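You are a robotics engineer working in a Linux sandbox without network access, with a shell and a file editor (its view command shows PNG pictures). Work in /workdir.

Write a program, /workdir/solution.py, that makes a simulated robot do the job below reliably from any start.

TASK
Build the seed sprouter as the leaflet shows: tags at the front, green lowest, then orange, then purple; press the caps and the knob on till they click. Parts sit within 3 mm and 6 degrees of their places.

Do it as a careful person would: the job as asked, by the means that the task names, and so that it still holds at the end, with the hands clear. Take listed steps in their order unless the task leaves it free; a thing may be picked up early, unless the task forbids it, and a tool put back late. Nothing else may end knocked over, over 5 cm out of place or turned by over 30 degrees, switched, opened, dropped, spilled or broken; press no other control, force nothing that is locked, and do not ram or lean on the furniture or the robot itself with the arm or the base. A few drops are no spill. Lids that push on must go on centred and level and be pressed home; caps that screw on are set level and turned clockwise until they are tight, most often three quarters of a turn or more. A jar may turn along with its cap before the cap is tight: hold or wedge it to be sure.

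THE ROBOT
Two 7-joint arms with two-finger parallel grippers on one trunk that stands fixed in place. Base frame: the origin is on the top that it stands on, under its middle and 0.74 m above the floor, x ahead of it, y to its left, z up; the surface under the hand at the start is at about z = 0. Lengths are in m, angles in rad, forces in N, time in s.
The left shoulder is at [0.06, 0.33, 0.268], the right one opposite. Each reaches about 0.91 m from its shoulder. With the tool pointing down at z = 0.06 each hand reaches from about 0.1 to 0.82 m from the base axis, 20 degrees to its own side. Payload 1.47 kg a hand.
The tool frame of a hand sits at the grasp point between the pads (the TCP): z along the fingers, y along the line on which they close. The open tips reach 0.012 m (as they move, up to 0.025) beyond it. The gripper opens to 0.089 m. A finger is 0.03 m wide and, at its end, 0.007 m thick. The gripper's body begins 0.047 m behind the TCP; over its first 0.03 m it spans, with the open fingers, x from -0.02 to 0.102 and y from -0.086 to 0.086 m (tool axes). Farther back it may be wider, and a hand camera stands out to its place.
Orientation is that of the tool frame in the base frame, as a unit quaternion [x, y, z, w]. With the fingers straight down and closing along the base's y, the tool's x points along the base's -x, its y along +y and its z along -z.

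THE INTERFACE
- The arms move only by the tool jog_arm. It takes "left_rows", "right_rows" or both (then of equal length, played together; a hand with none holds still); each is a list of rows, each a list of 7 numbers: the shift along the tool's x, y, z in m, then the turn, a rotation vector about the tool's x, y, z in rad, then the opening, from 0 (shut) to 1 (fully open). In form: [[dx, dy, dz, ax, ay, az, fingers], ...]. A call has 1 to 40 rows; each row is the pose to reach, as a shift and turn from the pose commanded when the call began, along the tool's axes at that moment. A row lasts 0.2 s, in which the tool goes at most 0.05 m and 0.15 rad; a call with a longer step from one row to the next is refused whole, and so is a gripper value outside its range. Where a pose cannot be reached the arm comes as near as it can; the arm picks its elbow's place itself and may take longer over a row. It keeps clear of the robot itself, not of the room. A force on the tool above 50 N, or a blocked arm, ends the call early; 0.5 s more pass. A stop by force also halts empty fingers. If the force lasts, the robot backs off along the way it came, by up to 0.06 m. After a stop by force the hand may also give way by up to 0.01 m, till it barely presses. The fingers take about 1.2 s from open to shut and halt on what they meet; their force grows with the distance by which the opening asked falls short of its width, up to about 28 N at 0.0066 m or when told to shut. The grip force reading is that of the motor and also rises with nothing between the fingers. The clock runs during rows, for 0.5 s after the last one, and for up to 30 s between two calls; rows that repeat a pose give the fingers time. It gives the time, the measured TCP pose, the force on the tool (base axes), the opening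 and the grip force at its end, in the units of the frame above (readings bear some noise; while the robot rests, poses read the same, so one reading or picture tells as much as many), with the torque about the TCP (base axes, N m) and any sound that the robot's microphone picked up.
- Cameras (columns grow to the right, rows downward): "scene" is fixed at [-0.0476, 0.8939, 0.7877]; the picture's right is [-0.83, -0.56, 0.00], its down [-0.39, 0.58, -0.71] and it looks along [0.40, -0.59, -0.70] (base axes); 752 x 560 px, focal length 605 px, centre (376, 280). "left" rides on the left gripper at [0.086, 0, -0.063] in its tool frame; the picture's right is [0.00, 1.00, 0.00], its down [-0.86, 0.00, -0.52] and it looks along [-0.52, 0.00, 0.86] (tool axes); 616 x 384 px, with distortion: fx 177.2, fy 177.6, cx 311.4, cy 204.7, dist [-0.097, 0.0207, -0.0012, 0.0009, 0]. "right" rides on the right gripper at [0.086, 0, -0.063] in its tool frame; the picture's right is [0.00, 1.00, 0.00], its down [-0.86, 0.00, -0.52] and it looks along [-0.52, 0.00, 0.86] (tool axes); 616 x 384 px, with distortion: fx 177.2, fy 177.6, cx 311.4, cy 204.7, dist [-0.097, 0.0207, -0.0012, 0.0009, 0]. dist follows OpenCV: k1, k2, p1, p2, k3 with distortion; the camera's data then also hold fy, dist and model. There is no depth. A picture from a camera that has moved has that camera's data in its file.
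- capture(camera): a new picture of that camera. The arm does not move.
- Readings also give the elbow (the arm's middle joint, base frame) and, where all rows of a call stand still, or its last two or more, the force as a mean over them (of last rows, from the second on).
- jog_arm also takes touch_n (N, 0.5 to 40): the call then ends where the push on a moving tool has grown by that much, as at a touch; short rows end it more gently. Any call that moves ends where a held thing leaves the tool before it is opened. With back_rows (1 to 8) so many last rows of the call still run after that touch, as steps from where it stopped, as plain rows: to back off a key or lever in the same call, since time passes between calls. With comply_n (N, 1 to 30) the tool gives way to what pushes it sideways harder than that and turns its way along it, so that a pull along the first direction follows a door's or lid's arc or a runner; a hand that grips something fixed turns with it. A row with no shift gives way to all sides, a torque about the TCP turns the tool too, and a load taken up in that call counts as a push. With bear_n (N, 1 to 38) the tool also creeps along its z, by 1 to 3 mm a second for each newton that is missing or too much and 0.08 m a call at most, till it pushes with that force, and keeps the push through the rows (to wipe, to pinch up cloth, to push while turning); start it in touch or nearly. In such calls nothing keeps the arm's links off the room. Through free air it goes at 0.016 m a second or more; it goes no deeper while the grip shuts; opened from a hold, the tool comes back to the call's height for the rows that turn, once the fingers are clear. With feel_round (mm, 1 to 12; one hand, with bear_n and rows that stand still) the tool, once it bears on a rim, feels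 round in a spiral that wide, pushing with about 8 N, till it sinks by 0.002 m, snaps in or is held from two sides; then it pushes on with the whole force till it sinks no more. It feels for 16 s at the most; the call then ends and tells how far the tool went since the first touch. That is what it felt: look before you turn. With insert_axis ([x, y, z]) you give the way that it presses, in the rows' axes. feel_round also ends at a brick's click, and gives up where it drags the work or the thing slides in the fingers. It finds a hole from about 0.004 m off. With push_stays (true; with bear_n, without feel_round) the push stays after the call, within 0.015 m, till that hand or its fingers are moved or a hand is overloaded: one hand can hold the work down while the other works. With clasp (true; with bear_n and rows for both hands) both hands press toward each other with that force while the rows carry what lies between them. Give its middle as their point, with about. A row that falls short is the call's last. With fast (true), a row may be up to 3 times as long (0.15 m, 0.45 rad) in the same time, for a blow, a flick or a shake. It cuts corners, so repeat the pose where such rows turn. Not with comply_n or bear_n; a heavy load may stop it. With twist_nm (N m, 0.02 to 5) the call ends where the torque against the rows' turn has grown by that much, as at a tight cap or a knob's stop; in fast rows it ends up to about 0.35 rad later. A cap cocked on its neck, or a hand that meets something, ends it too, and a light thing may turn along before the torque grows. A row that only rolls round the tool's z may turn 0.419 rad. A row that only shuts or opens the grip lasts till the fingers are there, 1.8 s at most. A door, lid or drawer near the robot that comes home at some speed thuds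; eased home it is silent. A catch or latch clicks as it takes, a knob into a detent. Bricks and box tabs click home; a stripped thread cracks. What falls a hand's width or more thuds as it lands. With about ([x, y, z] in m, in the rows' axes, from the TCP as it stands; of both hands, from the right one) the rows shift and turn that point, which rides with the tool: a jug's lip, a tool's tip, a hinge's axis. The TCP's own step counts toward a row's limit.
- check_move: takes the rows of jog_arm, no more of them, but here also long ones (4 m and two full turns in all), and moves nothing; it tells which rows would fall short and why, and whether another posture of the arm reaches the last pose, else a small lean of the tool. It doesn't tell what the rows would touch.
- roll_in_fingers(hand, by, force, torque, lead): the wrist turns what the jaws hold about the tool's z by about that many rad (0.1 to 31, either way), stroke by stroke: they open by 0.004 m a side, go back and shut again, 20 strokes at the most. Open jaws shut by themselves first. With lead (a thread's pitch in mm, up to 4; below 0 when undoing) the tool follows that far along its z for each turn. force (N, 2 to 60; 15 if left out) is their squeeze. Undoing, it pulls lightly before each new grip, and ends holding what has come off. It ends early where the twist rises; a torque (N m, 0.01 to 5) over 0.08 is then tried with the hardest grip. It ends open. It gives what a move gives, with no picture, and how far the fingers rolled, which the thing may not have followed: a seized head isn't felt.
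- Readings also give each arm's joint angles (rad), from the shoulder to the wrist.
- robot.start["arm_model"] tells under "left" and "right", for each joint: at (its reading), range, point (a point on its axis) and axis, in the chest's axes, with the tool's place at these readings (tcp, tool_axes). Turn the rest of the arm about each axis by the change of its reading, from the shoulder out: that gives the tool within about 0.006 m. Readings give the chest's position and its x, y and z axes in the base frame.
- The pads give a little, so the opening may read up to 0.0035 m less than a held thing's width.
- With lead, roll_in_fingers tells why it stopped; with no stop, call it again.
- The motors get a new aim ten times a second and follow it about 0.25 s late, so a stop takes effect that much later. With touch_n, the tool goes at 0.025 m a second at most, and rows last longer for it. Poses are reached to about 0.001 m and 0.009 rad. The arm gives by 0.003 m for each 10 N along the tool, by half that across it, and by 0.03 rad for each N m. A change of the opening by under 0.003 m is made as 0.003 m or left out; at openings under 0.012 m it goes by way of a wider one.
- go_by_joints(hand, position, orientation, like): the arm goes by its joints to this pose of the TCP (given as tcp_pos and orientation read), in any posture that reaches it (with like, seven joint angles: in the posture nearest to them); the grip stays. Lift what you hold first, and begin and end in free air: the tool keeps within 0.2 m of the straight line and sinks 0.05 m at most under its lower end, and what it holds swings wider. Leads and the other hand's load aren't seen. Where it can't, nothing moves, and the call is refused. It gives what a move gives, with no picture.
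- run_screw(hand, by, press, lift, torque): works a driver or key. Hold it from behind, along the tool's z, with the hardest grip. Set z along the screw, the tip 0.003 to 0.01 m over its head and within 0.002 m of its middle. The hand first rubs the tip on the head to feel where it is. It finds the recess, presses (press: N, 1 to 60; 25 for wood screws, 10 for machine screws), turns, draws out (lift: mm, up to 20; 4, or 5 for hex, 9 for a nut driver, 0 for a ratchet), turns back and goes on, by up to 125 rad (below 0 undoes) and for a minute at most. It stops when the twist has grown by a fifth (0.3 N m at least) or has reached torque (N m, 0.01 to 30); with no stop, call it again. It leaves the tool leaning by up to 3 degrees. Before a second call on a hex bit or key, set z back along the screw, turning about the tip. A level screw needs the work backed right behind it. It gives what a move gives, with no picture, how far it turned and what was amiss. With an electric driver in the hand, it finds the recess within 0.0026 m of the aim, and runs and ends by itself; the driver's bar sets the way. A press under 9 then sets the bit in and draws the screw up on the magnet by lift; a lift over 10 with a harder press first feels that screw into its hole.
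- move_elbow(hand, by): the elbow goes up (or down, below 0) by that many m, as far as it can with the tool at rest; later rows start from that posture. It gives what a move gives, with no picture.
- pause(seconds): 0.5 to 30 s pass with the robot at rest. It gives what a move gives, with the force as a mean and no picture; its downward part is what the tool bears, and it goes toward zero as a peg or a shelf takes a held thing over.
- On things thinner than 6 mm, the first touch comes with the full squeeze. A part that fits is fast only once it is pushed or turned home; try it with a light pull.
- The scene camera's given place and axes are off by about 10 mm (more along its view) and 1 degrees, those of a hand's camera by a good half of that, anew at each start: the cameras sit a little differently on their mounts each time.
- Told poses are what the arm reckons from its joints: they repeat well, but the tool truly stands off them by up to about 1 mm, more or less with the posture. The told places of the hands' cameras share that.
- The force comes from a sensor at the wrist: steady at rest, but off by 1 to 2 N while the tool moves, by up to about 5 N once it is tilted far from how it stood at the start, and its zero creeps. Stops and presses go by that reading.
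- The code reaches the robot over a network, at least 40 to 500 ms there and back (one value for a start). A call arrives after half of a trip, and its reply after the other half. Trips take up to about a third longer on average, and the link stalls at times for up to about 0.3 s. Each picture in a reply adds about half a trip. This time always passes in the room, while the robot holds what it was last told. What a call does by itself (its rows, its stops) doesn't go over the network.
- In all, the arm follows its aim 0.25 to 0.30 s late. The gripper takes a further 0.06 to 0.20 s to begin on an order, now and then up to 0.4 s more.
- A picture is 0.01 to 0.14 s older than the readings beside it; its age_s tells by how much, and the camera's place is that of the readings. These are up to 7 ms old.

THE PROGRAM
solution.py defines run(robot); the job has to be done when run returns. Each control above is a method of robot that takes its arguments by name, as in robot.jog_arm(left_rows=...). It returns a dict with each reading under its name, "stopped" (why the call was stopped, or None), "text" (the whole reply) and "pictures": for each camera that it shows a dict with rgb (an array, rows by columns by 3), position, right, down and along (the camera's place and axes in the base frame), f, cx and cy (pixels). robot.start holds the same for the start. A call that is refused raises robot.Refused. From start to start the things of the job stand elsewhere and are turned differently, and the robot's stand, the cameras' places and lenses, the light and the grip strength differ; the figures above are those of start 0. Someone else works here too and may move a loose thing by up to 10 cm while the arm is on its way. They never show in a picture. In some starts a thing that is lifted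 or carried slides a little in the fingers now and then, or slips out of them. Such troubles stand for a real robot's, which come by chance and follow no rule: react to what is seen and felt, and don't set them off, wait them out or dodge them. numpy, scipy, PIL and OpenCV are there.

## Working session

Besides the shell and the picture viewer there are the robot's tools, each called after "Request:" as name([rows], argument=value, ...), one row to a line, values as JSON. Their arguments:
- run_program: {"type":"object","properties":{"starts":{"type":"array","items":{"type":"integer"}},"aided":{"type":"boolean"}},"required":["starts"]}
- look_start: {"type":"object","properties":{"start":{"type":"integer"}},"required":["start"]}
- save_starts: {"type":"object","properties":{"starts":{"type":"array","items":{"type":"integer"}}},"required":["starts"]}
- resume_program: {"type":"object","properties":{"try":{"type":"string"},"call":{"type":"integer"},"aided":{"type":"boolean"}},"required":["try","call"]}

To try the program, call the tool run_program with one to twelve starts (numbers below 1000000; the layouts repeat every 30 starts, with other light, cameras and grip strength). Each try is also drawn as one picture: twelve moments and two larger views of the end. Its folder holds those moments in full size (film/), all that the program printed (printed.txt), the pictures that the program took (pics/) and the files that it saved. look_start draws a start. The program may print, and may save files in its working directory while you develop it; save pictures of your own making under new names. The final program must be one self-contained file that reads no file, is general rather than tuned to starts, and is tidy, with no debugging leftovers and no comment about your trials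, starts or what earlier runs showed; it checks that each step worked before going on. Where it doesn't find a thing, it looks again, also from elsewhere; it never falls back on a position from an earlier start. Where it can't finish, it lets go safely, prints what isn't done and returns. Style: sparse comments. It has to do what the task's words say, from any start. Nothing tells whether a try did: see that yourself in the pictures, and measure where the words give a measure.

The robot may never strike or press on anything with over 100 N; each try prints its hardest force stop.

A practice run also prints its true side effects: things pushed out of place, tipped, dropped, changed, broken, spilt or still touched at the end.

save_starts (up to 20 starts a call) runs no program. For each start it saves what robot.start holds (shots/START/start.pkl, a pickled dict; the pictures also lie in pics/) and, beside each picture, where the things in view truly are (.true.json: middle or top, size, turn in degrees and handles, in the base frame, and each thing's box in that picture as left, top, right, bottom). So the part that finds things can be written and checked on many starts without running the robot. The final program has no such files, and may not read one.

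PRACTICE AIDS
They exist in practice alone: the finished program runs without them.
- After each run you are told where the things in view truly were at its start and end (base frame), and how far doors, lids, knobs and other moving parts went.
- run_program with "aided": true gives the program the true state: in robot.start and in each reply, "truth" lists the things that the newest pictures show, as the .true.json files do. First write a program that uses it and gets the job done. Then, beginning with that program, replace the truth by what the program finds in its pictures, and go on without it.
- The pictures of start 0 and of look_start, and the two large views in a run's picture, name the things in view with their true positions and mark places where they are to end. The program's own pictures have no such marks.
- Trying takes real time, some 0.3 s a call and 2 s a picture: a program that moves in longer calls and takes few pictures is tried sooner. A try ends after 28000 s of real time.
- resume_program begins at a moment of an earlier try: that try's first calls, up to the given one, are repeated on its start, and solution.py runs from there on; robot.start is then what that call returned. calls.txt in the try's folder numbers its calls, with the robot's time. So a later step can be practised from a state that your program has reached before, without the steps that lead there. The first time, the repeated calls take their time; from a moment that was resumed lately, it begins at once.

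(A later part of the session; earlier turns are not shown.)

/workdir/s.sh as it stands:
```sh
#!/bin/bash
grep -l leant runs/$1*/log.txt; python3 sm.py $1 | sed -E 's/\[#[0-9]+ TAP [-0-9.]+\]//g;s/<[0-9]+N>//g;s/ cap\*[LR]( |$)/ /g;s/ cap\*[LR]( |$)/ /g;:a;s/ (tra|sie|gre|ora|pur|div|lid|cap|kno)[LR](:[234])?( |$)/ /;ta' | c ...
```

Request:
run_program(starts=[170,175,177,178,179,180,181,182,183,184,185,186], aided=true)

```text
start 170: the program ran to its end; ended at 1339 s after 564 calls; force stops 0; side effects: none; picture: runs/048_start170/film.png
truly, at the start (base frame, m): sprouter basin middle [0.41, -0.05, 0.023], turned -90.0 degrees; sprouting tray middle [0.236, 0.116, 0.021], turned -109.0 degrees; seed sieve middle [0.162, -0.186, 0.014], turned -61.0 degrees; sieve divider middle [0.52, -0.438, 0.017], turned -88.0 degrees; mung tag middle [0.596, -0.348, 0.019], turned -88.0 degrees; sprouting tray middle [0.489, 0.121, 0.021], turned -89.0 degrees; seed sieve middle [0.506, -0.197, 0.014], turned -93.0 degrees; sieve divider middle [0.559, -0.436, 0.017], turned -88.0 degrees; lentil tag middle [0.516, -0.351, 0.019], turned -88.0 degrees; seed sieve middle [0.312, -0.311, 0.014], turned -75.0 degrees; sieve divider middle [0.599, -0.435, 0.017], turned -88.0 degrees; radish tag middle [0.556, -0.349, 0.019], turned -88.0 degrees; sprouting tray middle [0.347, 0.337, 0.021], turned -20.0 degrees; sprouter lid middle [0.511, 0.27, 0.013], turned 93.0 degrees; siphon cap middle [0.284, -0.034, 0.008], turned 117.0 degrees; siphon cap middle [0.331, -0.155, 0.008], turned -142.0 degrees
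truly, at the end (base frame, m): sprouter basin middle [0.41, -0.05, 0.023], turned -90.0 degrees; sprouting tray middle [0.398, -0.049, 0.095], turned -90.0 degrees; seed sieve middle [0.411, -0.048, 0.127], turned -90.0 degrees; sieve divider middle [0.411, -0.049, 0.06], turned -90.0 degrees; mung tag middle [0.332, -0.05, 0.064], turned -90.0 degrees; sprouting tray middle [0.398, -0.05, 0.06], turned -90.0 degrees; seed sieve middle [0.411, -0.05, 0.057], turned -90.0 degrees; sieve divider middle [0.412, -0.049, 0.095], turned -90.0 degrees; lentil tag middle [0.333, -0.049, 0.099], turned -90.0 degrees; seed sieve middle [0.411, -0.049, 0.092], turned -90.0 degrees; sieve divider middle [0.411, -0.048, 0.13], turned -90.0 degrees; radish tag middle [0.332, -0.049, 0.134], turned -90.0 degrees; sprouting tray middle [0.398, -0.049, 0.13], turned -90.0 degrees; sprouter lid middle [0.41, -0.049, 0.157], turned 0.0 degrees; siphon cap middle [0.436, -0.076, 0.056], turned -114.0 degrees; siphon cap middle [0.437, -0.075, 0.091], turned 71.0 degrees
Setback: the knob is not where it was.
The sprouter is built.

start 175: the program ran to its end; ended at 1104 s after 501 calls; force stops 0; side effects: none; picture: runs/048_start175/film.png
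truly, at the start (base frame, m): sprouter basin middle [0.471, 0.157, 0.023], turned 2.0 degrees; sprouting tray middle [0.199, 0.251, 0.021], turned -100.0 degrees; seed sieve middle [0.294, 0.009, 0.014], turned -82.0 degrees; sieve divider middle [0.417, -0.239, 0.017], turned -103.0 degrees; mung tag middle [0.514, -0.172, 0.019], turned -103.0 degrees; sprouting tray middle [0.487, 0.323, 0.021], turned -80.0 degrees; seed sieve middle [0.468, -0.025, 0.014], turned 43.0 degrees; sieve divider middle [0.456, -0.248, 0.017], turned -103.0 degrees; lentil tag middle [0.436, -0.154, 0.019], turned -103.0 degrees; seed sieve middle [0.306, -0.151, 0.014], turned -95.0 degrees; sieve divider middle [0.495, -0.257, 0.017], turned -103.0 degrees; radish tag middle [0.475, -0.163, 0.019], turned -103.0 degrees; sprouting tray middle [0.204, 0.431, 0.021], turned -112.0 degrees; sprouter lid middle [0.522, 0.492, 0.013], turned -28.0 degrees; siphon cap middle [0.345, 0.194, 0.008], turned -11.0 degrees; siphon cap middle [0.304, 0.122, 0.008], turned -79.0 degrees
truly, at the end (base frame, m): sprouter basin middle [0.471, 0.157, 0.023], turned 2.0 degrees; sprouting tray middle [0.471, 0.145, 0.095], turned 2.0 degrees; seed sieve middle [0.47, 0.158, 0.092], turned 2.0 degrees; mung tag middle [0.473, 0.079, 0.064], turned -178.0 degrees; sprouting tray middle [0.471, 0.145, 0.06], turned 2.0 degrees; seed sieve middle [0.471, 0.158, 0.057], turned 2.0 degrees; lentil tag middle [0.473, 0.08, 0.099], turned -178.0 degrees; seed sieve middle [0.47, 0.158, 0.127], turned 2.0 degrees; radish tag middle [0.473, 0.08, 0.134], turned -178.0 degrees; sprouting tray middle [0.471, 0.145, 0.13], turned 2.0 degrees; sprouter lid middle [0.47, 0.158, 0.157], turned 92.0 degrees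; lid knob middle [0.47, 0.158, 0.167], turned -76.0 degrees; slotted parts board middle [0.461, -0.224, 0.007], turned -103.0 degrees
Setback: the tray is not where it was.
The sprouter is built.

start 177: the program ran to its end; ended at 1367 s after 524 calls; force stops 0; side effects: none; picture: runs/048_start177/film.png
truly, at the start (base frame, m): sprouter basin middle [0.391, 0.037, 0.023], turned -85.0 degrees; sprouting tray middle [0.306, 0.222, 0.021], turned -89.0 degrees; seed sieve middle [0.315, -0.115, 0.014], turned -90.0 degrees; sieve divider middle [0.395, -0.348, 0.017], turned -104.0 degrees; mung tag middle [0.494, -0.283, 0.019], turned -104.0 degrees; sprouting tray middle [0.486, 0.258, 0.021], turned -98.0 degrees; seed sieve middle [0.455, -0.128, 0.014], turned -82.0 degrees; sieve divider middle [0.434, -0.358, 0.017], turned -104.0 degrees; lentil tag middle [0.417, -0.264, 0.019], turned -104.0 degrees; seed sieve middle [0.152, -0.062, 0.014], turned 173.0 degrees; sieve divider middle [0.473, -0.368, 0.017], turned -104.0 degrees; radish tag middle [0.456, -0.274, 0.019], turned -104.0 degrees; sprouting tray middle [0.236, 0.464, 0.021], turned 68.0 degrees; sprouter lid middle [0.443, 0.414, 0.013], turned -163.0 degrees; siphon cap middle [0.326, -0.231, 0.008], turned 114.0 degrees; siphon cap middle [0.106, 0.119, 0.008], turned -45.0 degrees
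truly, at the end (base frame, m): sprouter basin middle [0.391, 0.037, 0.023], turned -85.0 degrees; sprouting tray middle [0.379, 0.036, 0.06], turned -85.0 degrees; seed sieve middle [0.392, 0.038, 0.057], turned -85.0 degrees; sieve divider middle [0.392, 0.038, 0.06], turned -85.0 degrees; mung tag middle [0.313, 0.031, 0.064], turned 95.0 degrees; sprouting tray middle [0.379, 0.036, 0.095], turned -85.0 degrees; seed sieve middle [0.391, 0.037, 0.092], turned -85.0 degrees; sieve divider middle [0.392, 0.037, 0.095], turned -85.0 degrees; lentil tag middle [0.313, 0.031, 0.099], turned 95.0 degrees; seed sieve middle [0.391, 0.036, 0.127], turned -85.0 degrees; sieve divider middle [0.473, -0.368, 0.017], turned -104.0 degrees; radish tag middle [0.455, -0.273, 0.019], turned -104.0 degrees; sprouting tray middle [0.378, 0.035, 0.13], turned -85.0 degrees; sprouter lid middle [0.443, 0.414, 0.013], turned -163.0 degrees; siphon cap middle [0.419, 0.013, 0.091], turned -144.0 degrees; siphon cap middle [0.086, 0.023, 0.007], turned -35.0 degrees
Setback: the cap is not where it was.
Setback: no way to take the cap.
Setback: no way to take the cap.
Setback: no way to take the cap.
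Setback: no way to take the cap.
Setback: no way to take the cap.
Setback: no way to take the cap.
Setback: no way to take the cap.
Setback: no way to take the cap.
Setback: no way to take the cap.
Setback: no way to take the cap.
Setback: no way to take the cap.
Setback: no way to take the cap.
Setback: no way to take the cap.
Setback: no way to take the cap.
Setback: no way to take the cap.
Setback: no way to take the cap.
Setback: no way to take the cap.
Setback: no way to take the cap.
Setback: no way to take the cap.
Setback: no way to take the cap.
Setback: no way to take the cap.
Setback: no way to take the cap.
Setback: no way to take the cap.
Setback: no way to take the cap.
Setback: no way to take the cap.
Setback: no way to take the cap.
Setback: no way to take the cap.
Setback: no way to take the cap.
Setback: no way to take the cap.
Setback: no way to take the cap.
Setback: no way to take the cap.
Setback: no way to take the cap.
Stopped: the cap could not be brought to its seat. Not done: cap, purple tag, divider, lid, knob.

start 178: the program ran to its end; ended at 1238 s after 561 calls; force stops 0; side effects: none; picture: runs/048_start178/film.png
truly, at the start (base frame, m): sprouter basin middle [0.417, 0.254, 0.023], turned -93.0 degrees; sprouting tray middle [0.258, 0.408, 0.021], turned 89.0 degrees; seed sieve middle [0.315, 0.085, 0.014], turned -90.0 degrees; sieve divider middle [0.42, -0.078, 0.017], turned -107.0 degrees; mung tag middle [0.522, -0.019, 0.019], turned -107.0 degrees; sprouting tray middle [0.481, 0.462, 0.021], turned -96.0 degrees; seed sieve middle [0.478, 0.104, 0.014], turned 86.0 degrees; sieve divider middle [0.458, -0.09, 0.017], turned -107.0 degrees; lentil tag middle [0.446, 0.005, 0.019], turned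 -107.0 degrees; seed sieve middle [0.269, -0.094, 0.014], turned -74.0 degrees; sieve divider middle [0.497, -0.102, 0.017], turned -107.0 degrees; radish tag middle [0.484, -0.007, 0.019], turned -107.0 degrees; sprouting tray middle [0.218, 0.612, 0.021], turned -150.0 degrees; sprouter lid middle [0.397, 0.654, 0.013], turned 157.0 degrees; siphon cap middle [0.195, 0.295, 0.008], turned 58.0 degrees; siphon cap middle [0.195, 0.13, 0.008], turned 14.0 degrees
truly, at the end (base frame, m): sprouter basin middle [0.417, 0.254, 0.023], turned -93.0 degrees; sprouting tray middle [0.405, 0.255, 0.095], turned -93.0 degrees; seed sieve middle [0.418, 0.254, 0.092], turned -93.0 degrees; mung tag middle [0.339, 0.259, 0.064], turned -93.0 degrees; sprouting tray middle [0.405, 0.255, 0.06], turned -93.0 degrees; seed sieve middle [0.418, 0.254, 0.057], turned -93.0 degrees; lentil tag middle [0.34, 0.258, 0.099], turned -93.0 degrees; seed sieve middle [0.418, 0.253, 0.127], turned -93.0 degrees; sieve divider middle [0.418, 0.254, 0.13], turned -93.0 degrees; radish tag middle [0.341, 0.258, 0.134], turned -93.0 degrees; sprouting tray middle [0.406, 0.254, 0.13], turned -93.0 degrees; sprouter lid middle [0.419, 0.253, 0.157], turned 87.0 degrees; siphon cap middle [0.443, 0.226, 0.126], turned 86.0 degrees; siphon cap middle [0.442, 0.227, 0.056], turned 171.0 degrees; siphon cap middle [0.442, 0.227, 0.091], turned 155.0 degrees; lid knob middle [0.419, 0.253, 0.167], turned 150.0 degrees
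The sprouter is built.

start 179: the program ran to its end; ended at 1595 s after 675 calls; force stops 0; side effects: none; picture: runs/048_start179/film.png
truly, at the start (base frame, m): sprouter basin middle [0.5, -0.06, 0.023], turned 180.0 degrees; sprouting tray middle [0.641, 0.132, 0.021], turned -165.0 degrees; seed sieve middle [0.369, 0.191, 0.014], turned 55.0 degrees; sieve divider middle [0.169, -0.064, 0.017], turned 173.0 degrees; mung tag middle [0.246, -0.153, 0.019], turned 173.0 degrees; sprouting tray middle [0.711, -0.07, 0.021], turned -154.0 degrees; seed sieve middle [0.171, -0.245, 0.014], turned 86.0 degrees; sieve divider middle [0.165, -0.103, 0.017], turned 173.0 degrees; lentil tag middle [0.256, -0.074, 0.019], turned 173.0 degrees; seed sieve middle [0.182, 0.047, 0.014], turned -157.0 degrees; sieve divider middle [0.16, -0.143, 0.017], turned 173.0 degrees; radish tag middle [0.251, -0.114, 0.019], turned 173.0 degrees; sprouting tray middle [0.83, 0.153, 0.021], turned 92.0 degrees; sprouter lid middle [0.872, -0.161, 0.013], turned 1.0 degrees; siphon cap middle [0.355, 0.011, 0.008], turned -107.0 degrees; siphon cap middle [0.443, -0.168, 0.008], turned -164.0 degrees
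truly, at the end (base frame, m): sprouter basin middle [0.456, -0.034, 0.023], turned -178.0 degrees; sprouting tray middle [0.456, -0.021, 0.095], turned -178.0 degrees; seed sieve middle [0.457, -0.033, 0.057], turned -178.0 degrees; mung tag middle [0.453, 0.044, 0.064], turned -178.0 degrees; sprouting tray middle [0.456, -0.021, 0.06], turned -178.0 degrees; seed sieve middle [0.456, -0.033, 0.127], turned -178.0 degrees; lentil tag middle [0.454, 0.045, 0.099], turned 2.0 degrees; seed sieve middle [0.456, -0.034, 0.092], turned -178.0 degrees; radish tag middle [0.454, 0.045, 0.134], turned 2.0 degrees; sprouting tray middle [0.456, -0.02, 0.13], turned -178.0 degrees; sprouter lid middle [0.456, -0.032, 0.157], turned 92.0 degrees; siphon cap middle [0.431, -0.06, 0.126], turned 76.0 degrees; lid knob middle [0.456, -0.032, 0.167], turned 145.0 degrees; leaflet middle [0.519, -0.339, 0.133], turned 178.0 degrees; leaflet middle [0.52, -0.692, 0.133], turned 0.0 degrees
Setback: the right arm did not arrive (None).
Setback: the right arm did not arrive (None).
Setback: the fingers met something above the cap.
Setback: the left arm did not arrive (None).
Setback: the left arm did not arrive (None).
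Setback: the sieve does not go in.
The sprouter is built.

start 180: the program ran to its end; ended at 1348 s after 587 calls; force stops 0; side effects: none; picture: runs/048_start180/film.png
truly, at the start (base frame, m): sprouter basin middle [0.382, 0.185, 0.023], turned -173.0 degrees; sprouting tray middle [0.248, 0.37, 0.021], turned -93.0 degrees; seed sieve middle [0.26, 0.033, 0.014], turned -96.0 degrees; sieve divider middle [0.386, -0.23, 0.017], turned -72.0 degrees; mung tag middle [0.434, -0.122, 0.019], turned -72.0 degrees; sprouting tray middle [0.417, 0.385, 0.021], turned -180.0 degrees; seed sieve middle [0.425, 0.017, 0.014], turned -96.0 degrees; sieve divider middle [0.424, -0.217, 0.017], turned -72.0 degrees; lentil tag middle [0.359, -0.147, 0.019], turned -72.0 degrees; seed sieve middle [0.197, -0.127, 0.014], turned -104.0 degrees; sieve divider middle [0.462, -0.204, 0.017], turned -72.0 degrees; radish tag middle [0.397, -0.135, 0.019], turned -72.0 degrees; sprouting tray middle [0.233, 0.563, 0.021], turned -90.0 degrees; sprouter lid middle [0.42, 0.595, 0.013], turned 66.0 degrees; siphon cap middle [0.236, 0.219, 0.008], turned -57.0 degrees; siphon cap middle [0.217, 0.152, 0.008], turned 169.0 degrees
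truly, at the end (base frame, m): sprouter basin middle [0.382, 0.185, 0.023], turned -173.0 degrees; sprouting tray middle [0.382, 0.196, 0.095], turned -173.0 degrees; seed sieve middle [0.384, 0.184, 0.092], turned -173.0 degrees; sieve divider middle [0.384, 0.184, 0.13], turned 7.0 degrees; sprouting tray middle [0.381, 0.197, 0.06], turned -173.0 degrees; seed sieve middle [0.383, 0.185, 0.057], turned -173.0 degrees; seed sieve middle [0.384, 0.184, 0.127], turned -173.0 degrees; radish tag middle [0.374, 0.262, 0.134], turned 7.0 degrees; sprouting tray middle [0.382, 0.197, 0.13], turned -173.0 degrees; sprouter lid middle [0.383, 0.185, 0.157], turned -83.0 degrees; siphon cap middle [0.36, 0.155, 0.091], turned -170.0 degrees; siphon cap middle [0.36, 0.155, 0.056], turned 74.0 degrees; siphon cap middle [0.36, 0.155, 0.126], turned -78.0 degrees; lid knob middle [0.383, 0.185, 0.167], turned 93.0 degrees; leaflet middle [0.597, 0.23, 0.133], turned -91.0 degrees; slotted parts board middle [0.416, -0.193, 0.007], turned -71.0 degrees
Setback: the lid left the fingers.
The sprouter is built.

start 181: the program ran to its end; ended at 1449 s after 642 calls; force stops 0; side effects: none; picture: runs/048_start181/film.png
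truly, at the start (base frame, m): sprouter basin middle [0.393, 0.078, 0.023], turned -90.0 degrees; sprouting tray middle [0.296, 0.258, 0.021], turned 173.0 degrees; seed sieve middle [0.342, -0.078, 0.014], turned -107.0 degrees; sieve divider middle [0.359, -0.372, 0.017], turned -56.0 degrees; mung tag middle [0.378, -0.256, 0.019], turned -56.0 degrees; sprouting tray middle [0.475, 0.246, 0.021], turned -100.0 degrees; seed sieve middle [0.585, -0.251, 0.014], turned 115.0 degrees; sieve divider middle [0.393, -0.35, 0.017], turned -56.0 degrees; lentil tag middle [0.311, -0.3, 0.019], turned -56.0 degrees; seed sieve middle [0.499, -0.085, 0.014], turned -87.0 degrees; sieve divider middle [0.426, -0.328, 0.017], turned -56.0 degrees; radish tag middle [0.344, -0.278, 0.019], turned -56.0 degrees; sprouting tray middle [0.203, 0.432, 0.021], turned -94.0 degrees; sprouter lid middle [0.656, 0.403, 0.013], turned 121.0 degrees; siphon cap middle [0.121, -0.104, 0.008], turned -148.0 degrees; siphon cap middle [0.271, 0.044, 0.008], turned 102.0 degrees
truly, at the end (base frame, m): sprouter basin middle [0.393, 0.078, 0.023], turned -90.0 degrees; sprouting tray middle [0.381, 0.078, 0.095], turned -90.0 degrees; seed sieve middle [0.394, 0.078, 0.057], turned -90.0 degrees; mung tag middle [0.316, 0.078, 0.064], turned -90.0 degrees; sprouting tray middle [0.381, 0.078, 0.06], turned -90.0 degrees; seed sieve middle [0.394, 0.079, 0.127], turned -90.0 degrees; lentil tag middle [0.315, 0.078, 0.099], turned 90.0 degrees; seed sieve middle [0.393, 0.079, 0.092], turned -90.0 degrees; radish tag middle [0.315, 0.078, 0.134], turned -90.0 degrees; sprouting tray middle [0.381, 0.079, 0.13], turned -90.0 degrees; sprouter lid middle [0.393, 0.079, 0.157], turned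 90.0 degrees; siphon cap middle [0.42, 0.053, 0.126], turned 171.0 degrees; siphon cap middle [0.42, 0.052, 0.056], turned 21.0 degrees; siphon cap middle [0.42, 0.052, 0.091], turned -74.0 degrees; lid knob middle [0.393, 0.079, 0.167], turned 55.0 degrees; slotted parts board middle [0.378, -0.33, 0.007], turned -56.0 degrees
Setback: the cap is not where it was.
Setback: the cap had slid off the pads.
Setback: the sieve left the fingers.
The sprouter is built.

start 182: the program ran to its end; ended at 1189 s after 516 calls; force stops 0; side effects: none; picture: runs/048_start182/film.png
truly, at the start (base frame, m): sprouter basin middle [0.405, 0.162, 0.023], turned 7.0 degrees; sprouting tray middle [0.312, 0.325, 0.021], turned -90.0 degrees; seed sieve middle [0.188, 0.062, 0.014], turned 20.0 degrees; sieve divider middle [0.56, -0.216, 0.017], turned -91.0 degrees; mung tag middle [0.642, -0.131, 0.019], turned -91.0 degrees; sprouting tray middle [0.487, 0.325, 0.021], turned -90.0 degrees; seed sieve middle [0.449, -0.079, 0.014], turned 114.0 degrees; sieve divider middle [0.6, -0.217, 0.017], turned -91.0 degrees; lentil tag middle [0.562, -0.129, 0.019], turned -91.0 degrees; seed sieve middle [0.258, -0.148, 0.014], turned -80.0 degrees; sieve divider middle [0.64, -0.218, 0.017], turned -91.0 degrees; radish tag middle [0.602, -0.13, 0.019], turned -91.0 degrees; sprouting tray middle [0.308, 0.505, 0.021], turned 144.0 degrees; sprouter lid middle [0.566, 0.49, 0.013], turned -115.0 degrees; siphon cap middle [0.498, 0.026, 0.008], turned 8.0 degrees; siphon cap middle [0.213, -0.044, 0.008], turned 18.0 degrees
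truly, at the end (base frame, m): sprouter basin middle [0.405, 0.162, 0.023], turned 7.0 degrees; sprouting tray middle [0.407, 0.15, 0.06], turned 7.0 degrees; seed sieve middle [0.405, 0.163, 0.057], turned 7.0 degrees; mung tag middle [0.414, 0.085, 0.064], turned 7.0 degrees; sprouting tray middle [0.407, 0.151, 0.095], turned 7.0 degrees; seed sieve middle [0.406, 0.164, 0.092], turned 7.0 degrees; sieve divider middle [0.406, 0.164, 0.095], turned -173.0 degrees; lentil tag middle [0.415, 0.086, 0.099], turned 7.0 degrees; seed sieve middle [0.406, 0.162, 0.127], turned 7.0 degrees; sieve divider middle [0.406, 0.162, 0.13], turned 7.0 degrees; radish tag middle [0.415, 0.085, 0.134], turned 7.0 degrees; sprouting tray middle [0.407, 0.15, 0.13], turned 7.0 degrees; sprouter lid middle [0.405, 0.162, 0.157], turned 7.0 degrees; siphon cap middle [0.428, 0.192, 0.126], turned 0.0 degrees; siphon cap middle [0.428, 0.192, 0.092], turned 152.0 degrees; siphon cap middle [0.428, 0.191, 0.056], turned -21.0 degrees
The sprouter is built.

start 183: the program ran to its end; ended at 1445 s after 644 calls; force stops 0; side effects: none; picture: runs/048_start183/film.png
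truly, at the start (base frame, m): sprouter basin middle [0.369, 0.06, 0.023], turned -84.0 degrees; sprouting tray middle [0.324, 0.221, 0.021], turned -88.0 degrees; seed sieve middle [0.329, -0.123, 0.014], turned 68.0 degrees; sieve divider middle [0.544, -0.327, 0.017], turned -87.0 degrees; mung tag middle [0.62, -0.236, 0.019], turned -87.0 degrees; sprouting tray middle [0.495, 0.217, 0.021], turned -91.0 degrees; seed sieve middle [0.493, -0.136, 0.014], turned -91.0 degrees; sieve divider middle [0.584, -0.325, 0.017], turned -87.0 degrees; lentil tag middle [0.54, -0.24, 0.019], turned -87.0 degrees; seed sieve middle [0.422, -0.31, 0.014], turned -63.0 degrees; sieve divider middle [0.624, -0.323, 0.017], turned -87.0 degrees; radish tag middle [0.58, -0.238, 0.019], turned -87.0 degrees; sprouting tray middle [0.268, 0.389, 0.021], turned 26.0 degrees; sprouter lid middle [0.56, 0.428, 0.013], turned 82.0 degrees; siphon cap middle [0.513, 0.014, 0.008], turned -26.0 degrees; siphon cap middle [0.193, 0.032, 0.008], turned -178.0 degrees
truly, at the end (base frame, m): sprouter basin middle [0.369, 0.06, 0.023], turned -84.0 degrees; sprouting tray middle [0.357, 0.059, 0.06], turned -84.0 degrees; seed sieve middle [0.369, 0.06, 0.057], turned -84.0 degrees; sieve divider middle [0.369, 0.061, 0.06], turned 96.0 degrees; mung tag middle [0.292, 0.052, 0.064], turned 96.0 degrees; sprouting tray middle [0.357, 0.058, 0.095], turned -84.0 degrees; seed sieve middle [0.37, 0.06, 0.092], turned -84.0 degrees; sieve divider middle [0.37, 0.06, 0.095], turned -84.0 degrees; lentil tag middle [0.292, 0.052, 0.099], turned 96.0 degrees; seed sieve middle [0.369, 0.06, 0.127], turned -84.0 degrees; sieve divider middle [0.369, 0.06, 0.13], turned -84.0 degrees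; radish tag middle [0.292, 0.052, 0.134], turned 96.0 degrees; sprouting tray middle [0.357, 0.058, 0.13], turned -84.0 degrees; sprouter lid middle [0.369, 0.059, 0.157], turned 6.0 degrees; siphon cap middle [0.398, 0.036, 0.126], turned 165.0 degrees; siphon cap middle [0.398, 0.036, 0.091], turned -157.0 degrees
Setback: the cap left the fingers.
Setback: the sieve left the fingers.
Setback: the tray left the fingers.
The sprouter is built.

start 184: the program ran to its end; ended at 1302 s after 563 calls; force stops 0; side effects: none; picture: runs/048_start184/film.png
truly, at the start (base frame, m): sprouter basin middle [0.348, -0.018, 0.023], turned -91.0 degrees; sprouting tray middle [0.126, 0.182, 0.021], turned -176.0 degrees; seed sieve middle [0.257, -0.168, 0.014], turned -91.0 degrees; sieve divider middle [0.483, -0.366, 0.017], turned -111.0 degrees; mung tag middle [0.589, -0.314, 0.019], turned -111.0 degrees; sprouting tray middle [0.384, 0.164, 0.021], turned -173.0 degrees; seed sieve middle [0.4, -0.182, 0.014], turned -88.0 degrees; sieve divider middle [0.52, -0.381, 0.017], turned -111.0 degrees; lentil tag middle [0.514, -0.285, 0.019], turned -111.0 degrees; seed sieve middle [0.248, -0.35, 0.014], turned -88.0 degrees; sieve divider middle [0.558, -0.395, 0.017], turned -111.0 degrees; radish tag middle [0.552, -0.3, 0.019], turned -111.0 degrees; sprouting tray middle [0.256, 0.387, 0.021], turned -68.0 degrees; sprouter lid middle [0.518, 0.398, 0.013], turned 83.0 degrees; siphon cap middle [0.117, -0.102, 0.008], turned -122.0 degrees; siphon cap middle [0.179, -0.04, 0.008], turned -81.0 degrees
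truly, at the end (base frame, m): sprouter basin middle [0.347, -0.018, 0.023], turned -91.0 degrees; sprouting tray middle [0.335, -0.017, 0.095], turned -91.0 degrees; seed sieve middle [0.348, -0.018, 0.092], turned -91.0 degrees; mung tag middle [0.269, -0.015, 0.064], turned 89.0 degrees; sprouting tray middle [0.335, -0.017, 0.06], turned -91.0 degrees; seed sieve middle [0.347, -0.018, 0.057], turned -91.0 degrees; lentil tag middle [0.269, -0.015, 0.099], turned 89.0 degrees; seed sieve middle [0.347, -0.016, 0.127], turned -91.0 degrees; radish tag middle [0.269, -0.015, 0.134], turned 89.0 degrees; sprouting tray middle [0.335, -0.016, 0.13], turned -91.0 degrees; sprouter lid middle [0.347, -0.016, 0.157], turned -1.0 degrees; lid knob middle [0.347, -0.016, 0.167], turned 132.0 degrees; slotted parts board middle [0.529, -0.357, 0.007], turned -111.0 degrees
Setback: the cap is not where it was.
The sprouter is built.

start 185: the program ran to its end; ended at 1515 s after 655 calls; force stops 0; side effects: none; picture: runs/048_start185/film.png
truly, at the start (base frame, m): sprouter basin middle [0.424, 0.063, 0.023], turned -31.0 degrees; sprouting tray middle [0.41, 0.353, 0.021], turned -129.0 degrees; seed sieve middle [0.204, 0.061, 0.014], turned -136.0 degrees; sieve divider middle [0.253, -0.257, 0.017], turned -139.0 degrees; mung tag middle [0.371, -0.262, 0.019], turned -139.0 degrees; sprouting tray middle [0.515, 0.215, 0.021], turned -132.0 degrees; seed sieve middle [0.28, -0.092, 0.014], turned -132.0 degrees; sieve divider middle [0.279, -0.288, 0.017], turned -139.0 degrees; lentil tag middle [0.319, -0.201, 0.019], turned -139.0 degrees; seed sieve middle [0.117, -0.069, 0.014], turned -144.0 degrees; sieve divider middle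 [0.305, -0.318, 0.017], turned -139.0 degrees; radish tag middle [0.345, -0.231, 0.019], turned -139.0 degrees; sprouting tray middle [0.538, 0.456, 0.021], turned 40.0 degrees; sprouter lid middle [0.742, 0.256, 0.013], turned 37.0 degrees; siphon cap middle [0.18, 0.176, 0.008], turned -27.0 degrees; siphon cap middle [0.237, 0.193, 0.008], turned 126.0 degrees
truly, at the end (base frame, m): sprouter basin middle [0.424, 0.064, 0.023], turned -31.0 degrees; sprouting tray middle [0.418, 0.053, 0.095], turned -31.0 degrees; seed sieve middle [0.424, 0.064, 0.092], turned -31.0 degrees; mung tag middle [0.384, -0.003, 0.064], turned -31.0 degrees; sprouting tray middle [0.418, 0.053, 0.06], turned -31.0 degrees; seed sieve middle [0.424, 0.064, 0.057], turned -31.0 degrees; sieve divider middle [0.424, 0.064, 0.095], turned 149.0 degrees; lentil tag middle [0.384, -0.003, 0.099], turned -31.0 degrees; seed sieve middle [0.424, 0.064, 0.127], turned -31.0 degrees; sieve divider middle [0.424, 0.063, 0.13], turned 149.0 degrees; radish tag middle [0.384, -0.004, 0.134], turned -31.0 degrees; sprouting tray middle [0.418, 0.053, 0.13], turned -31.0 degrees; sprouter lid middle [0.424, 0.063, 0.157], turned 59.0 degrees; lid knob middle [0.424, 0.063, 0.167], turned 147.0 degrees; slotted parts board middle [0.299, -0.272, 0.007], turned -139.0 degrees
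Setback: the divider left the fingers.
Setback: the divider is not where it was.
Setback: the divider is not where it was.
The sprouter is built.

start 186: the program ran to its end; ended at 1112 s after 514 calls; force stops 0; side effects: none; picture: runs/048_start186/film.png
truly, at the start (base frame, m): sprouter basin middle [0.417, 0.129, 0.023], turned -91.0 degrees; sprouting tray middle [0.237, 0.333, 0.021], turned 106.0 degrees; seed sieve middle [0.251, 0.086, 0.014], turned -95.0 degrees; sieve divider middle [0.513, -0.227, 0.017], turned -65.0 degrees; mung tag middle [0.548, -0.115, 0.019], turned -65.0 degrees; sprouting tray middle [0.493, 0.299, 0.021], turned -88.0 degrees; seed sieve middle [0.448, -0.015, 0.014], turned -95.0 degrees; sieve divider middle [0.549, -0.21, 0.017], turned -65.0 degrees; lentil tag middle [0.475, -0.149, 0.019], turned -65.0 degrees; seed sieve middle [0.273, -0.069, 0.014], turned -82.0 degrees; sieve divider middle [0.585, -0.193, 0.017], turned -65.0 degrees; radish tag middle [0.512, -0.132, 0.019], turned -65.0 degrees; sprouting tray middle [0.23, 0.533, 0.021], turned 148.0 degrees; sprouter lid middle [0.596, 0.552, 0.013], turned -166.0 degrees; siphon cap middle [0.515, 0.422, 0.008], turned 27.0 degrees; siphon cap middle [0.536, 0.088, 0.008], turned 152.0 degrees
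truly, at the end (base frame, m): sprouter basin middle [0.417, 0.129, 0.023], turned -91.0 degrees; sprouting tray middle [0.404, 0.129, 0.095], turned -91.0 degrees; seed sieve middle [0.417, 0.129, 0.092], turned -91.0 degrees; sieve divider middle [0.417, 0.13, 0.13], turned -91.0 degrees; mung tag middle [0.339, 0.131, 0.064], turned 89.0 degrees; sprouting tray middle [0.405, 0.129, 0.06], turned -91.0 degrees; seed sieve middle [0.417, 0.129, 0.057], turned -91.0 degrees; sieve divider middle [0.417, 0.129, 0.095], turned 89.0 degrees; lentil tag middle [0.339, 0.13, 0.099], turned -91.0 degrees; seed sieve middle [0.417, 0.13, 0.127], turned -91.0 degrees; radish tag middle [0.339, 0.131, 0.134], turned -92.0 degrees; sprouting tray middle [0.404, 0.129, 0.13], turned -91.0 degrees; sprouter lid middle [0.416, 0.13, 0.157], turned 89.0 degrees; siphon cap middle [0.442, 0.103, 0.126], turned 166.0 degrees; siphon cap middle [0.442, 0.102, 0.091], turned 55.0 degrees; siphon cap middle [0.442, 0.102, 0.056], turned -52.0 degrees
The sprouter is built.
```

```bash
cd /workdir && ls && wc -l src/* && ./s.sh 048 2>&1 | cut -c1-220 | tail -60
```

```text
__pycache__
build.sh
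cal0.py
cast.npy
dev_chk.py
dev_chk2.py
dev_log.py
dev_resume.py
dev_survey.py
e1.py
e2.py
e3.py
e4.py
ed.py
ends.py
ex_133.py
ex_51.py
ex_51b.py
ex_base.py
ex_drop.py
ex_go.py
fake.py
k1.txt
k2.txt
kin.py
kin2.py
lay.py
layouts.pkl
lg.sh
lg2.sh
meas.py
meas2.py
meas3.py
mklay.py
pics
pv.py
pw.py
resume.txt
rg.sh
runs
s.sh
shots
sm.py
solution.py
solution_033.py
solution_034.py
solution_039.py
src
src_017
src_023
src_025
src_032
src_033
src_034
src_037
src_039
src_043
start0
t.py
t133.py
t133b.py
t133c.py
t140.py
t141.py
t156.py
t165.py
t170.py
t172.py
t175.py
t19.py
t29.py
t9.py
tables.pkl
tagain.py
tagain2.py
taps.py
tb48.py
tcast.py
tchk.py
tchk2.py
tex2.py
tex3.py
texam.py
tface.py
thand.py
thold.py
thold3.py
tlab.py
tleaf.py
tmouth.py
toff.py
toff2.py
tout.py
tq.py
tstock.py
tstock2.py
ttab.py
ttop.py
util.py
v
   80 src/00_geom.py
  155 src/10_models.py
  277 src/20_vision.py
  220 src/30_arm.py
  120 src/40_motion.py
  399 src/50_finding.py
  210 src/60_planning.py
  381 src/70_task.py
 1842 total
048_start170 labelTrue kno*R[#44 knob is not where it was] kno*L^x[found z12 t0][moved #63 83 0.00] cap*R sieR(2.5) capR[moved #319 24 3.14] t1339
048_start175 labelTrue cap*R traL[#130 tray is not where it was] traL^x[found z21 t0 e1 t0][moved #146 82 0.01] traR{#262 0.47 0 0 3} t1104
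048_start177 labelTrue cap*R cap*R[#110 cap is not where it was] cap*L^x[found z7 t90 e0 t88][moved #131 116 1.63][#131 TROUBLE no way to take the cap]^x[found z7 t90 e1 t88][#139 TROUBLE no way to take the cap] traL:5 s
048_start178 labelTrue kno*R cap*R^x[found z7 t90 e1 t90]^x[found z7 t90 e1 t90] cap*R t1238
048_start179 labelTrue cap*R[#60 right arm did not arrive (None)] cap*R[#61 right arm did not arrive (None)]^x[found z7 t90 e1 t88] cap*R[#79 fingers met something above the cap][#83 left arm did not arrive (None)] cap*R
048_start180 labelTrue cap*R sieL{#175 0.76 -0 10 -2}{#177 0.70 -0 10 -4} capR:6 traL:2{#371 0.67 -1 5 4}{#373 0.62 -1 4 6} sieL{#394 0.78 0 4 -6}{#396 0.78 1 5 -5} lidL[#487 lid left the fingers]^x[found z12 t0 e1 t0] k
048_start181 labelTrue kno*L cap*L[#67 cap is not where it was] cap*R^x[found z7 t90 e1 t88][moved #87 86 0.88] cap*L[#104 cap had slid off the pads]^x[found z7 t90 e1 t88] cap*L sieL<thud>[#321 sieve left the fingers]^x
048_start182 labelTrue cap*R capR<-0N> t1189
048_start183 labelTrue cap*L[#102 cap left the fingers]^x[found z7 t90 e459 t90] sieR[#191 sieve left the fingers]^x[found z14 t0 e0 t0] greR:6 traL^x[found z21 t0 e0 t0][moved #450 69 0.01] traL[#460 tray left the finge
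048_start184 labelTrue kno*R cap*R[#98 cap is not where it was] cap*L^x[found z7 t90 e2 t90][moved #121 121 2.36] capR:13 sieR{#442 0.85 1 7 -17}{#444 0.86 1 6 -18} t1302
048_start185 labelTrue cap*L divL[#247 divider left the fingers]^x[found z15 t90 e0 t90] div*L[moved #265 22 3.13] div*L divR[#298 divider is not where it was] divL[#305 divider is not where it was]^x[found z1 t90 e1 t90
048_start186 labelTrue cap*R^x[found z7 t90 e0 t90] capR[moved #275 24 3.14] t1112
```

```bash
cd /workdir && cat src/60_planning.py
```

```text
def both_ways(*spots):
    return [(x, y, yaw + half) for x, y, yaw in spots for half in (0, 180)]


Grip = namedtuple("Grip", "width slack depth spots")
Plan = namedtuple("Plan", "cost arm hold width goal")
NO_PLAN = Plan(np.inf, None, None, None, None)
ALL_ROUND = [(0, 0, yaw) for yaw in range(0, 360, 30)]
GRIPS = {TRAY: Grip(3, 19, 22, both_ways((0, 56.3, 0), (56.5, 0, 90), (-56.5, 0, 90))),
         SIEVE: Grip(3, 19, 18, both_ways((0, 0, 90), (0, -24, 90), (0, 24, 90))),
         DIVIDER: Grip(3, 13, 13.5, [(20, 0, 0), (-20, 0, 180)]),
         LID: Grip(10, 18, 13, ALL_ROUND),
         KNOB: Grip(24, 14, 17, ALL_ROUND),
         CAP: Grip(14.6, 11, 14, ALL_ROUND),
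         **{tag: Grip(3, 13, 14, both_ways((0, 0, 0))) for tag in TAGS}}
TILTS = np.radians([0, 20, -20, 35, -35, 42, -42, 52, -52])
RELEASE = 7 * MM
HANDOVER = 28 * MM
MEETING = shift(0.36, 0, 0.22)
DEAD_END = 12


def upright(pose):
    return pose[2, 2] > 0.6


def leaning(pose):
    return pose[2, 2] < 0.9999


def pinch(frame, tilt):
    """Tool pose with the fingertips at a frame's origin; a tilted finger uses its lower corner."""
    return frame @ DOWN @ turn(EY * tilt) @ shift(6.6 * MM * np.sign(tilt), 0, -TIP)


def grasps(kind, pose):
    """Tool poses that take a part, each with the width between the fingers and a price."""
    grip = GRIPS[kind]
    if upright(pose):
        tilts, rises = TILTS[:7 if kind in ROUND else 5], (0, 5) if leaning(pose) else (0,)
        for rise, tilt, (x, y, yaw) in product(rises, tilts, grip.spots):
            z = kind.height - (grip.depth - rise - 7.3 * abs(np.sin(tilt))) * MM
            price = rise / 2 + 4 * abs(tilt) + (0.5 + 2 * abs(tilt)) * (kind is SIEVE and y != 0)
            yield pinch(pose @ flat(x * MM, y * MM, z, yaw * DEG), tilt), grip.width * MM, price
        return
    half_width, half_depth, half_height = kind.halves[0]
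    # This slanted grasp serves a part both lying and standing.
    frame = flat(0, 15 * MM - half_height, max(half_depth, 6.4 * MM), -PI / 2)
    slanted = inv(lying(kind)) @ pinch(frame, 58 * DEG)
    on_its_head = upright(reversed_pose(kind, pose))
    if 2 * half_width < FULL_OPENING:
        for T in alike(kind, reversed_pose(kind, pose)) if on_its_head else [pose]:
            yield T @ slanted, 2 * half_width, 0
    if on_its_head:
        return
    aside = HANDOVER if kind is DIVIDER else min(half_width + 1.7 * MM, 15 * MM)
    variants = [(tilt, 0) for tilt in TILTS] + [(0, aside), (0, -aside)]
    offsets = [(0, 0), (4 * MM, 0), (-4 * MM, 0)] + [(0, 0.17), (0, -0.17)] * (kind in ROUND)
    for (y, skew), (tilt, x), quarter in product(offsets, variants, range(4)):
        width = 2 * (half_width if quarter % 2 else half_height) + 8 * MM * abs(skew)
        z = max(half_depth - 5 * MM, 0.7 * MM) + 6.8 * MM * abs(np.sin(tilt))
        frame = pose @ inv(lying(kind)) @ flat(0, 0, z, quarter * PI / 2 + skew) @ shift(x, y)
        price = 2 * abs(tilt) + 200 * abs(y) + 8 * abs(skew)
        if kind in ROUND:
            price += 60 * abs(x) + 1 - quarter % 2
        if width < FULL_OPENING:
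            yield pinch(frame, tilt), width, price


class Planner(Finder):
    """Chooses the arm, the grasp and, where one grasp will not do, a place to set a part down."""

    def effort(self, arm, T, opening, boxes):
        """The price of working at a tool pose and of rising from it."""
        if T[2, 2] > -0.45:
            return np.inf
        found = []
        for P in (raised(T, rise) for rise in (0, 0.03, 0.06)):
            found.append(arm.posture(P))
            if not found[-1] or self.clearance(arm, found[-1][0], boxes, P, opening) < 0.3 * MM:
                return np.inf
        postures, costs = zip(*found)
        hand, links = arm.hand(T, FULL_OPENING), arm.forward(postures[0])[1][3:]
        room = (boxes.distance(links[:, :3]) - links[:, 3]).min()
        gaps = (ball_gap(hand, arm.column),
                ball_gap(np.vstack([hand, arm.balls(postures[-1])]), self.other(arm).stand))
        crowding = sum(max(0.1 - g, 0) + 20 * max(0.03 - g, 0) for g in gaps)
        crossing = max(-T[1, 3] * arm.outward, 0)
        return max(costs) + 8 * crowding + 1.5 * crossing + 50 * max(0.035 - room, 0)

    def opening(self, arm, T, kind, width):
        return width + GRIPS[kind].slack * MM if self.escape(arm, T) is None else FULL_OPENING

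    def takes(self, thing, pose, extra=(), enough=np.inf):
        """Ways to take the thing at pose, cheapest first."""
        boxes = self.obstacles(thing)
        points = apply(pose, thing.kind.points)
        touching = [t for t in self.things if Boxes([t]).distance(points).min() < 4 * MM]
        around = self.obstacles(*self.group(thing), *touching, extra=extra)
        found = []
        for (T, width, price), arm in product(grasps(thing.kind, pose), self.arms):
            opening = self.opening(arm, T, thing.kind, width)
            hand = arm.hand(T, opening)
            room = (around.distance(hand[:, :3]) - hand[:, 3]).min()
            if room > 4 * MM and len(found) < enough:
                cost = price + 50 * max(0.02 - room, 0) + self.effort(arm, T, opening, boxes)
                beside = (boxes.distance(hand[:, :3] + 5 * MM * EZ) - hand[:, 3]).min()
                cost += 400 * max(5 * MM - beside, 0)
                cost += sum(0.3 + (gap(T, tried)[1] < 0.4) for a, tried in thing.failed if a is arm)
                if cost < np.inf:
                    found.append(Plan(cost, arm, inv(T) @ pose, width, None))
        return sorted(found, key=lambda plan: plan.cost)

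    def direct(self, thing, takes, goals):
        boxes, best = self.obstacles(thing), NO_PLAN
        for take, goal in product(takes, goals):
            if take.cost < best.cost - 0.1:
                tool = goal @ inv(take.hold)
                cost = take.cost + self.effort(take.arm, tool, take.width + RELEASE, boxes)
                if cost < best.cost:
                    best = take._replace(cost=cost, goal=goal)
        return best

    def free_spots(self, thing):
        """Empty places on the table, those that are roomy and handy for both arms first."""
        spots = dots(range(200, 701, 25), range(-600, 601, 25), [0])
        edge = np.array([self.on_table(spot) for spot in spots])
        reach = np.array([norm((spots - arm.shoulder)[:, :2], axis=1) for arm in self.arms])
        room = np.min([self.obstacles(thing).distance(spots), edge - 0.04], 0) - thing.kind.radius
        room = np.minimum(room, reach.min(0) - 0.21)
        merit = room.clip(max=0.08) - 0.1 * reach.max(0) - 0.2 * (reach.min(0) - 0.5).clip(0)
        chosen = []
        for k in np.argsort(-merit):
            if room[k] > 0.015 and all(norm(spots[k] - spot) > 0.07 for spot in chosen):
                chosen.append(spots[k])
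        return chosen[:16]

    def detour(self, thing, takes, attitude, goals):
        """A plan to set the thing down in that attitude, where it can be taken on to goals.

        Without goals, it is to be stood up on the same spot afterwards.
        """
        best, grown = NO_PLAN, [Thing(SPROUTER, self.basin.pose)]
        for rank, spot in enumerate(self.free_spots(thing)):
            poses = [flat(*spot, k * PI / 6) @ attitude for k in range(12)]
            for pose in poses[:1] if thing.kind in ROUND and upright(attitude) else poses:
                first = self.direct(thing, takes[:8], alike(thing.kind, pose))
                if first.cost < best.cost:
                    second = self.direct(thing, self.takes(thing, pose, grown, 12),
                                         goals or alike(thing.kind, shift(*spot)))
                    cost = first.cost + min(second.cost, DEAD_END)
                    best = first._replace(cost=cost) if cost < best.cost else best
            if takes and best.cost < takes[0].cost + 0.8 + 0.2 * rank:
                break
        return best

    def meeting(self, thing, takes):
        """A plan to hold a lying plate out by one end, its top toward the other hand."""
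        plans = [self.direct(thing, [take],
                             alike(thing.kind, MEETING @ turn(EX * take.arm.outward * PI / 4)))
                 for take in takes if abs(take.hold[0, 3]) > 0.9 * HANDOVER]
        return min(plans, key=lambda plan: plan.cost, default=NO_PLAN)

    def dragging(self, thing):
        """A plan to slide a lying part under the shut fingertips to where it can be taken."""
        boxes, points = self.obstacles(thing), apply(thing.pose, thing.kind.points)
        top = thing.middle + thing.kind.halves[0, 1] * EZ
        least = min(boxes.distance(points).min(), 0) - MM
        ways = [about_z(k * PI / 6)[0] * length for k in range(12) for length in (0.025, 0.05)]
        ways.sort(key=lambda v: 0.3 * norm(v) - boxes.distance(points + v).clip(0, 0.04).mean())
        for way in ways:
            goal = shift(*way) @ thing.pose
            if (all(boxes.distance(points + way * k / 5).min() > least for k in range(6))
                    and self.on_table(top + way) > 0.02 and self.takes(thing, goal, enough=1)):
                break
        else:
            return NO_PLAN
        best = NO_PLAN
        for tilt, yaw, arm in product(TILTS, np.arange(12) * PI / 6, self.arms):
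            corner = shift(*6.8 * MM * np.sign(tilt) * np.array([np.cos(tilt), 0, np.sin(tilt)]))
            T = pinch(flat(*top, yaw_of(thing.pose) + yaw) @ corner, tilt)
            cost = 4 * abs(tilt) + sum(self.effort(arm, P, 0, boxes) for P in (T, shift(*way) @ T))
            if cost < best.cost:
                best = Plan(cost, arm, inv(T) @ thing.pose, 0, goal)
        return best

    def plan(self, thing, seat, aside=False):
        """The next transfer of a thing toward its seat, and whether it ends there."""
        kind, takes, goals = thing.kind, self.takes(thing, thing.pose), alike(thing.kind, seat)
        if upright(thing.pose):
            plan = NO_PLAN if aside or leaning(thing.pose) else self.direct(thing, takes, goals)
            if plan.cost < np.inf:
                return plan, True
            plan = self.detour(thing, takes, np.eye(4), goals)
        else:
            if kind is DIVIDER:
                plan = self.meeting(thing, takes)
            else:
                slanted = [take for take in takes if take.hold[2, 2] < -0.8]
                plan = self.detour(thing, slanted, np.eye(4), goals)
            if plan.cost > 3:
                turned = self.detour(thing, takes, lying(kind), None)
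                plan = turned if turned.cost < plan.cost - 1.5 else plan
            if plan.cost == np.inf:
                plan = self.dragging(thing)
        if plan.cost == np.inf:
            raise Blocked("no way to take the " + kind.name)
        return plan, False
```

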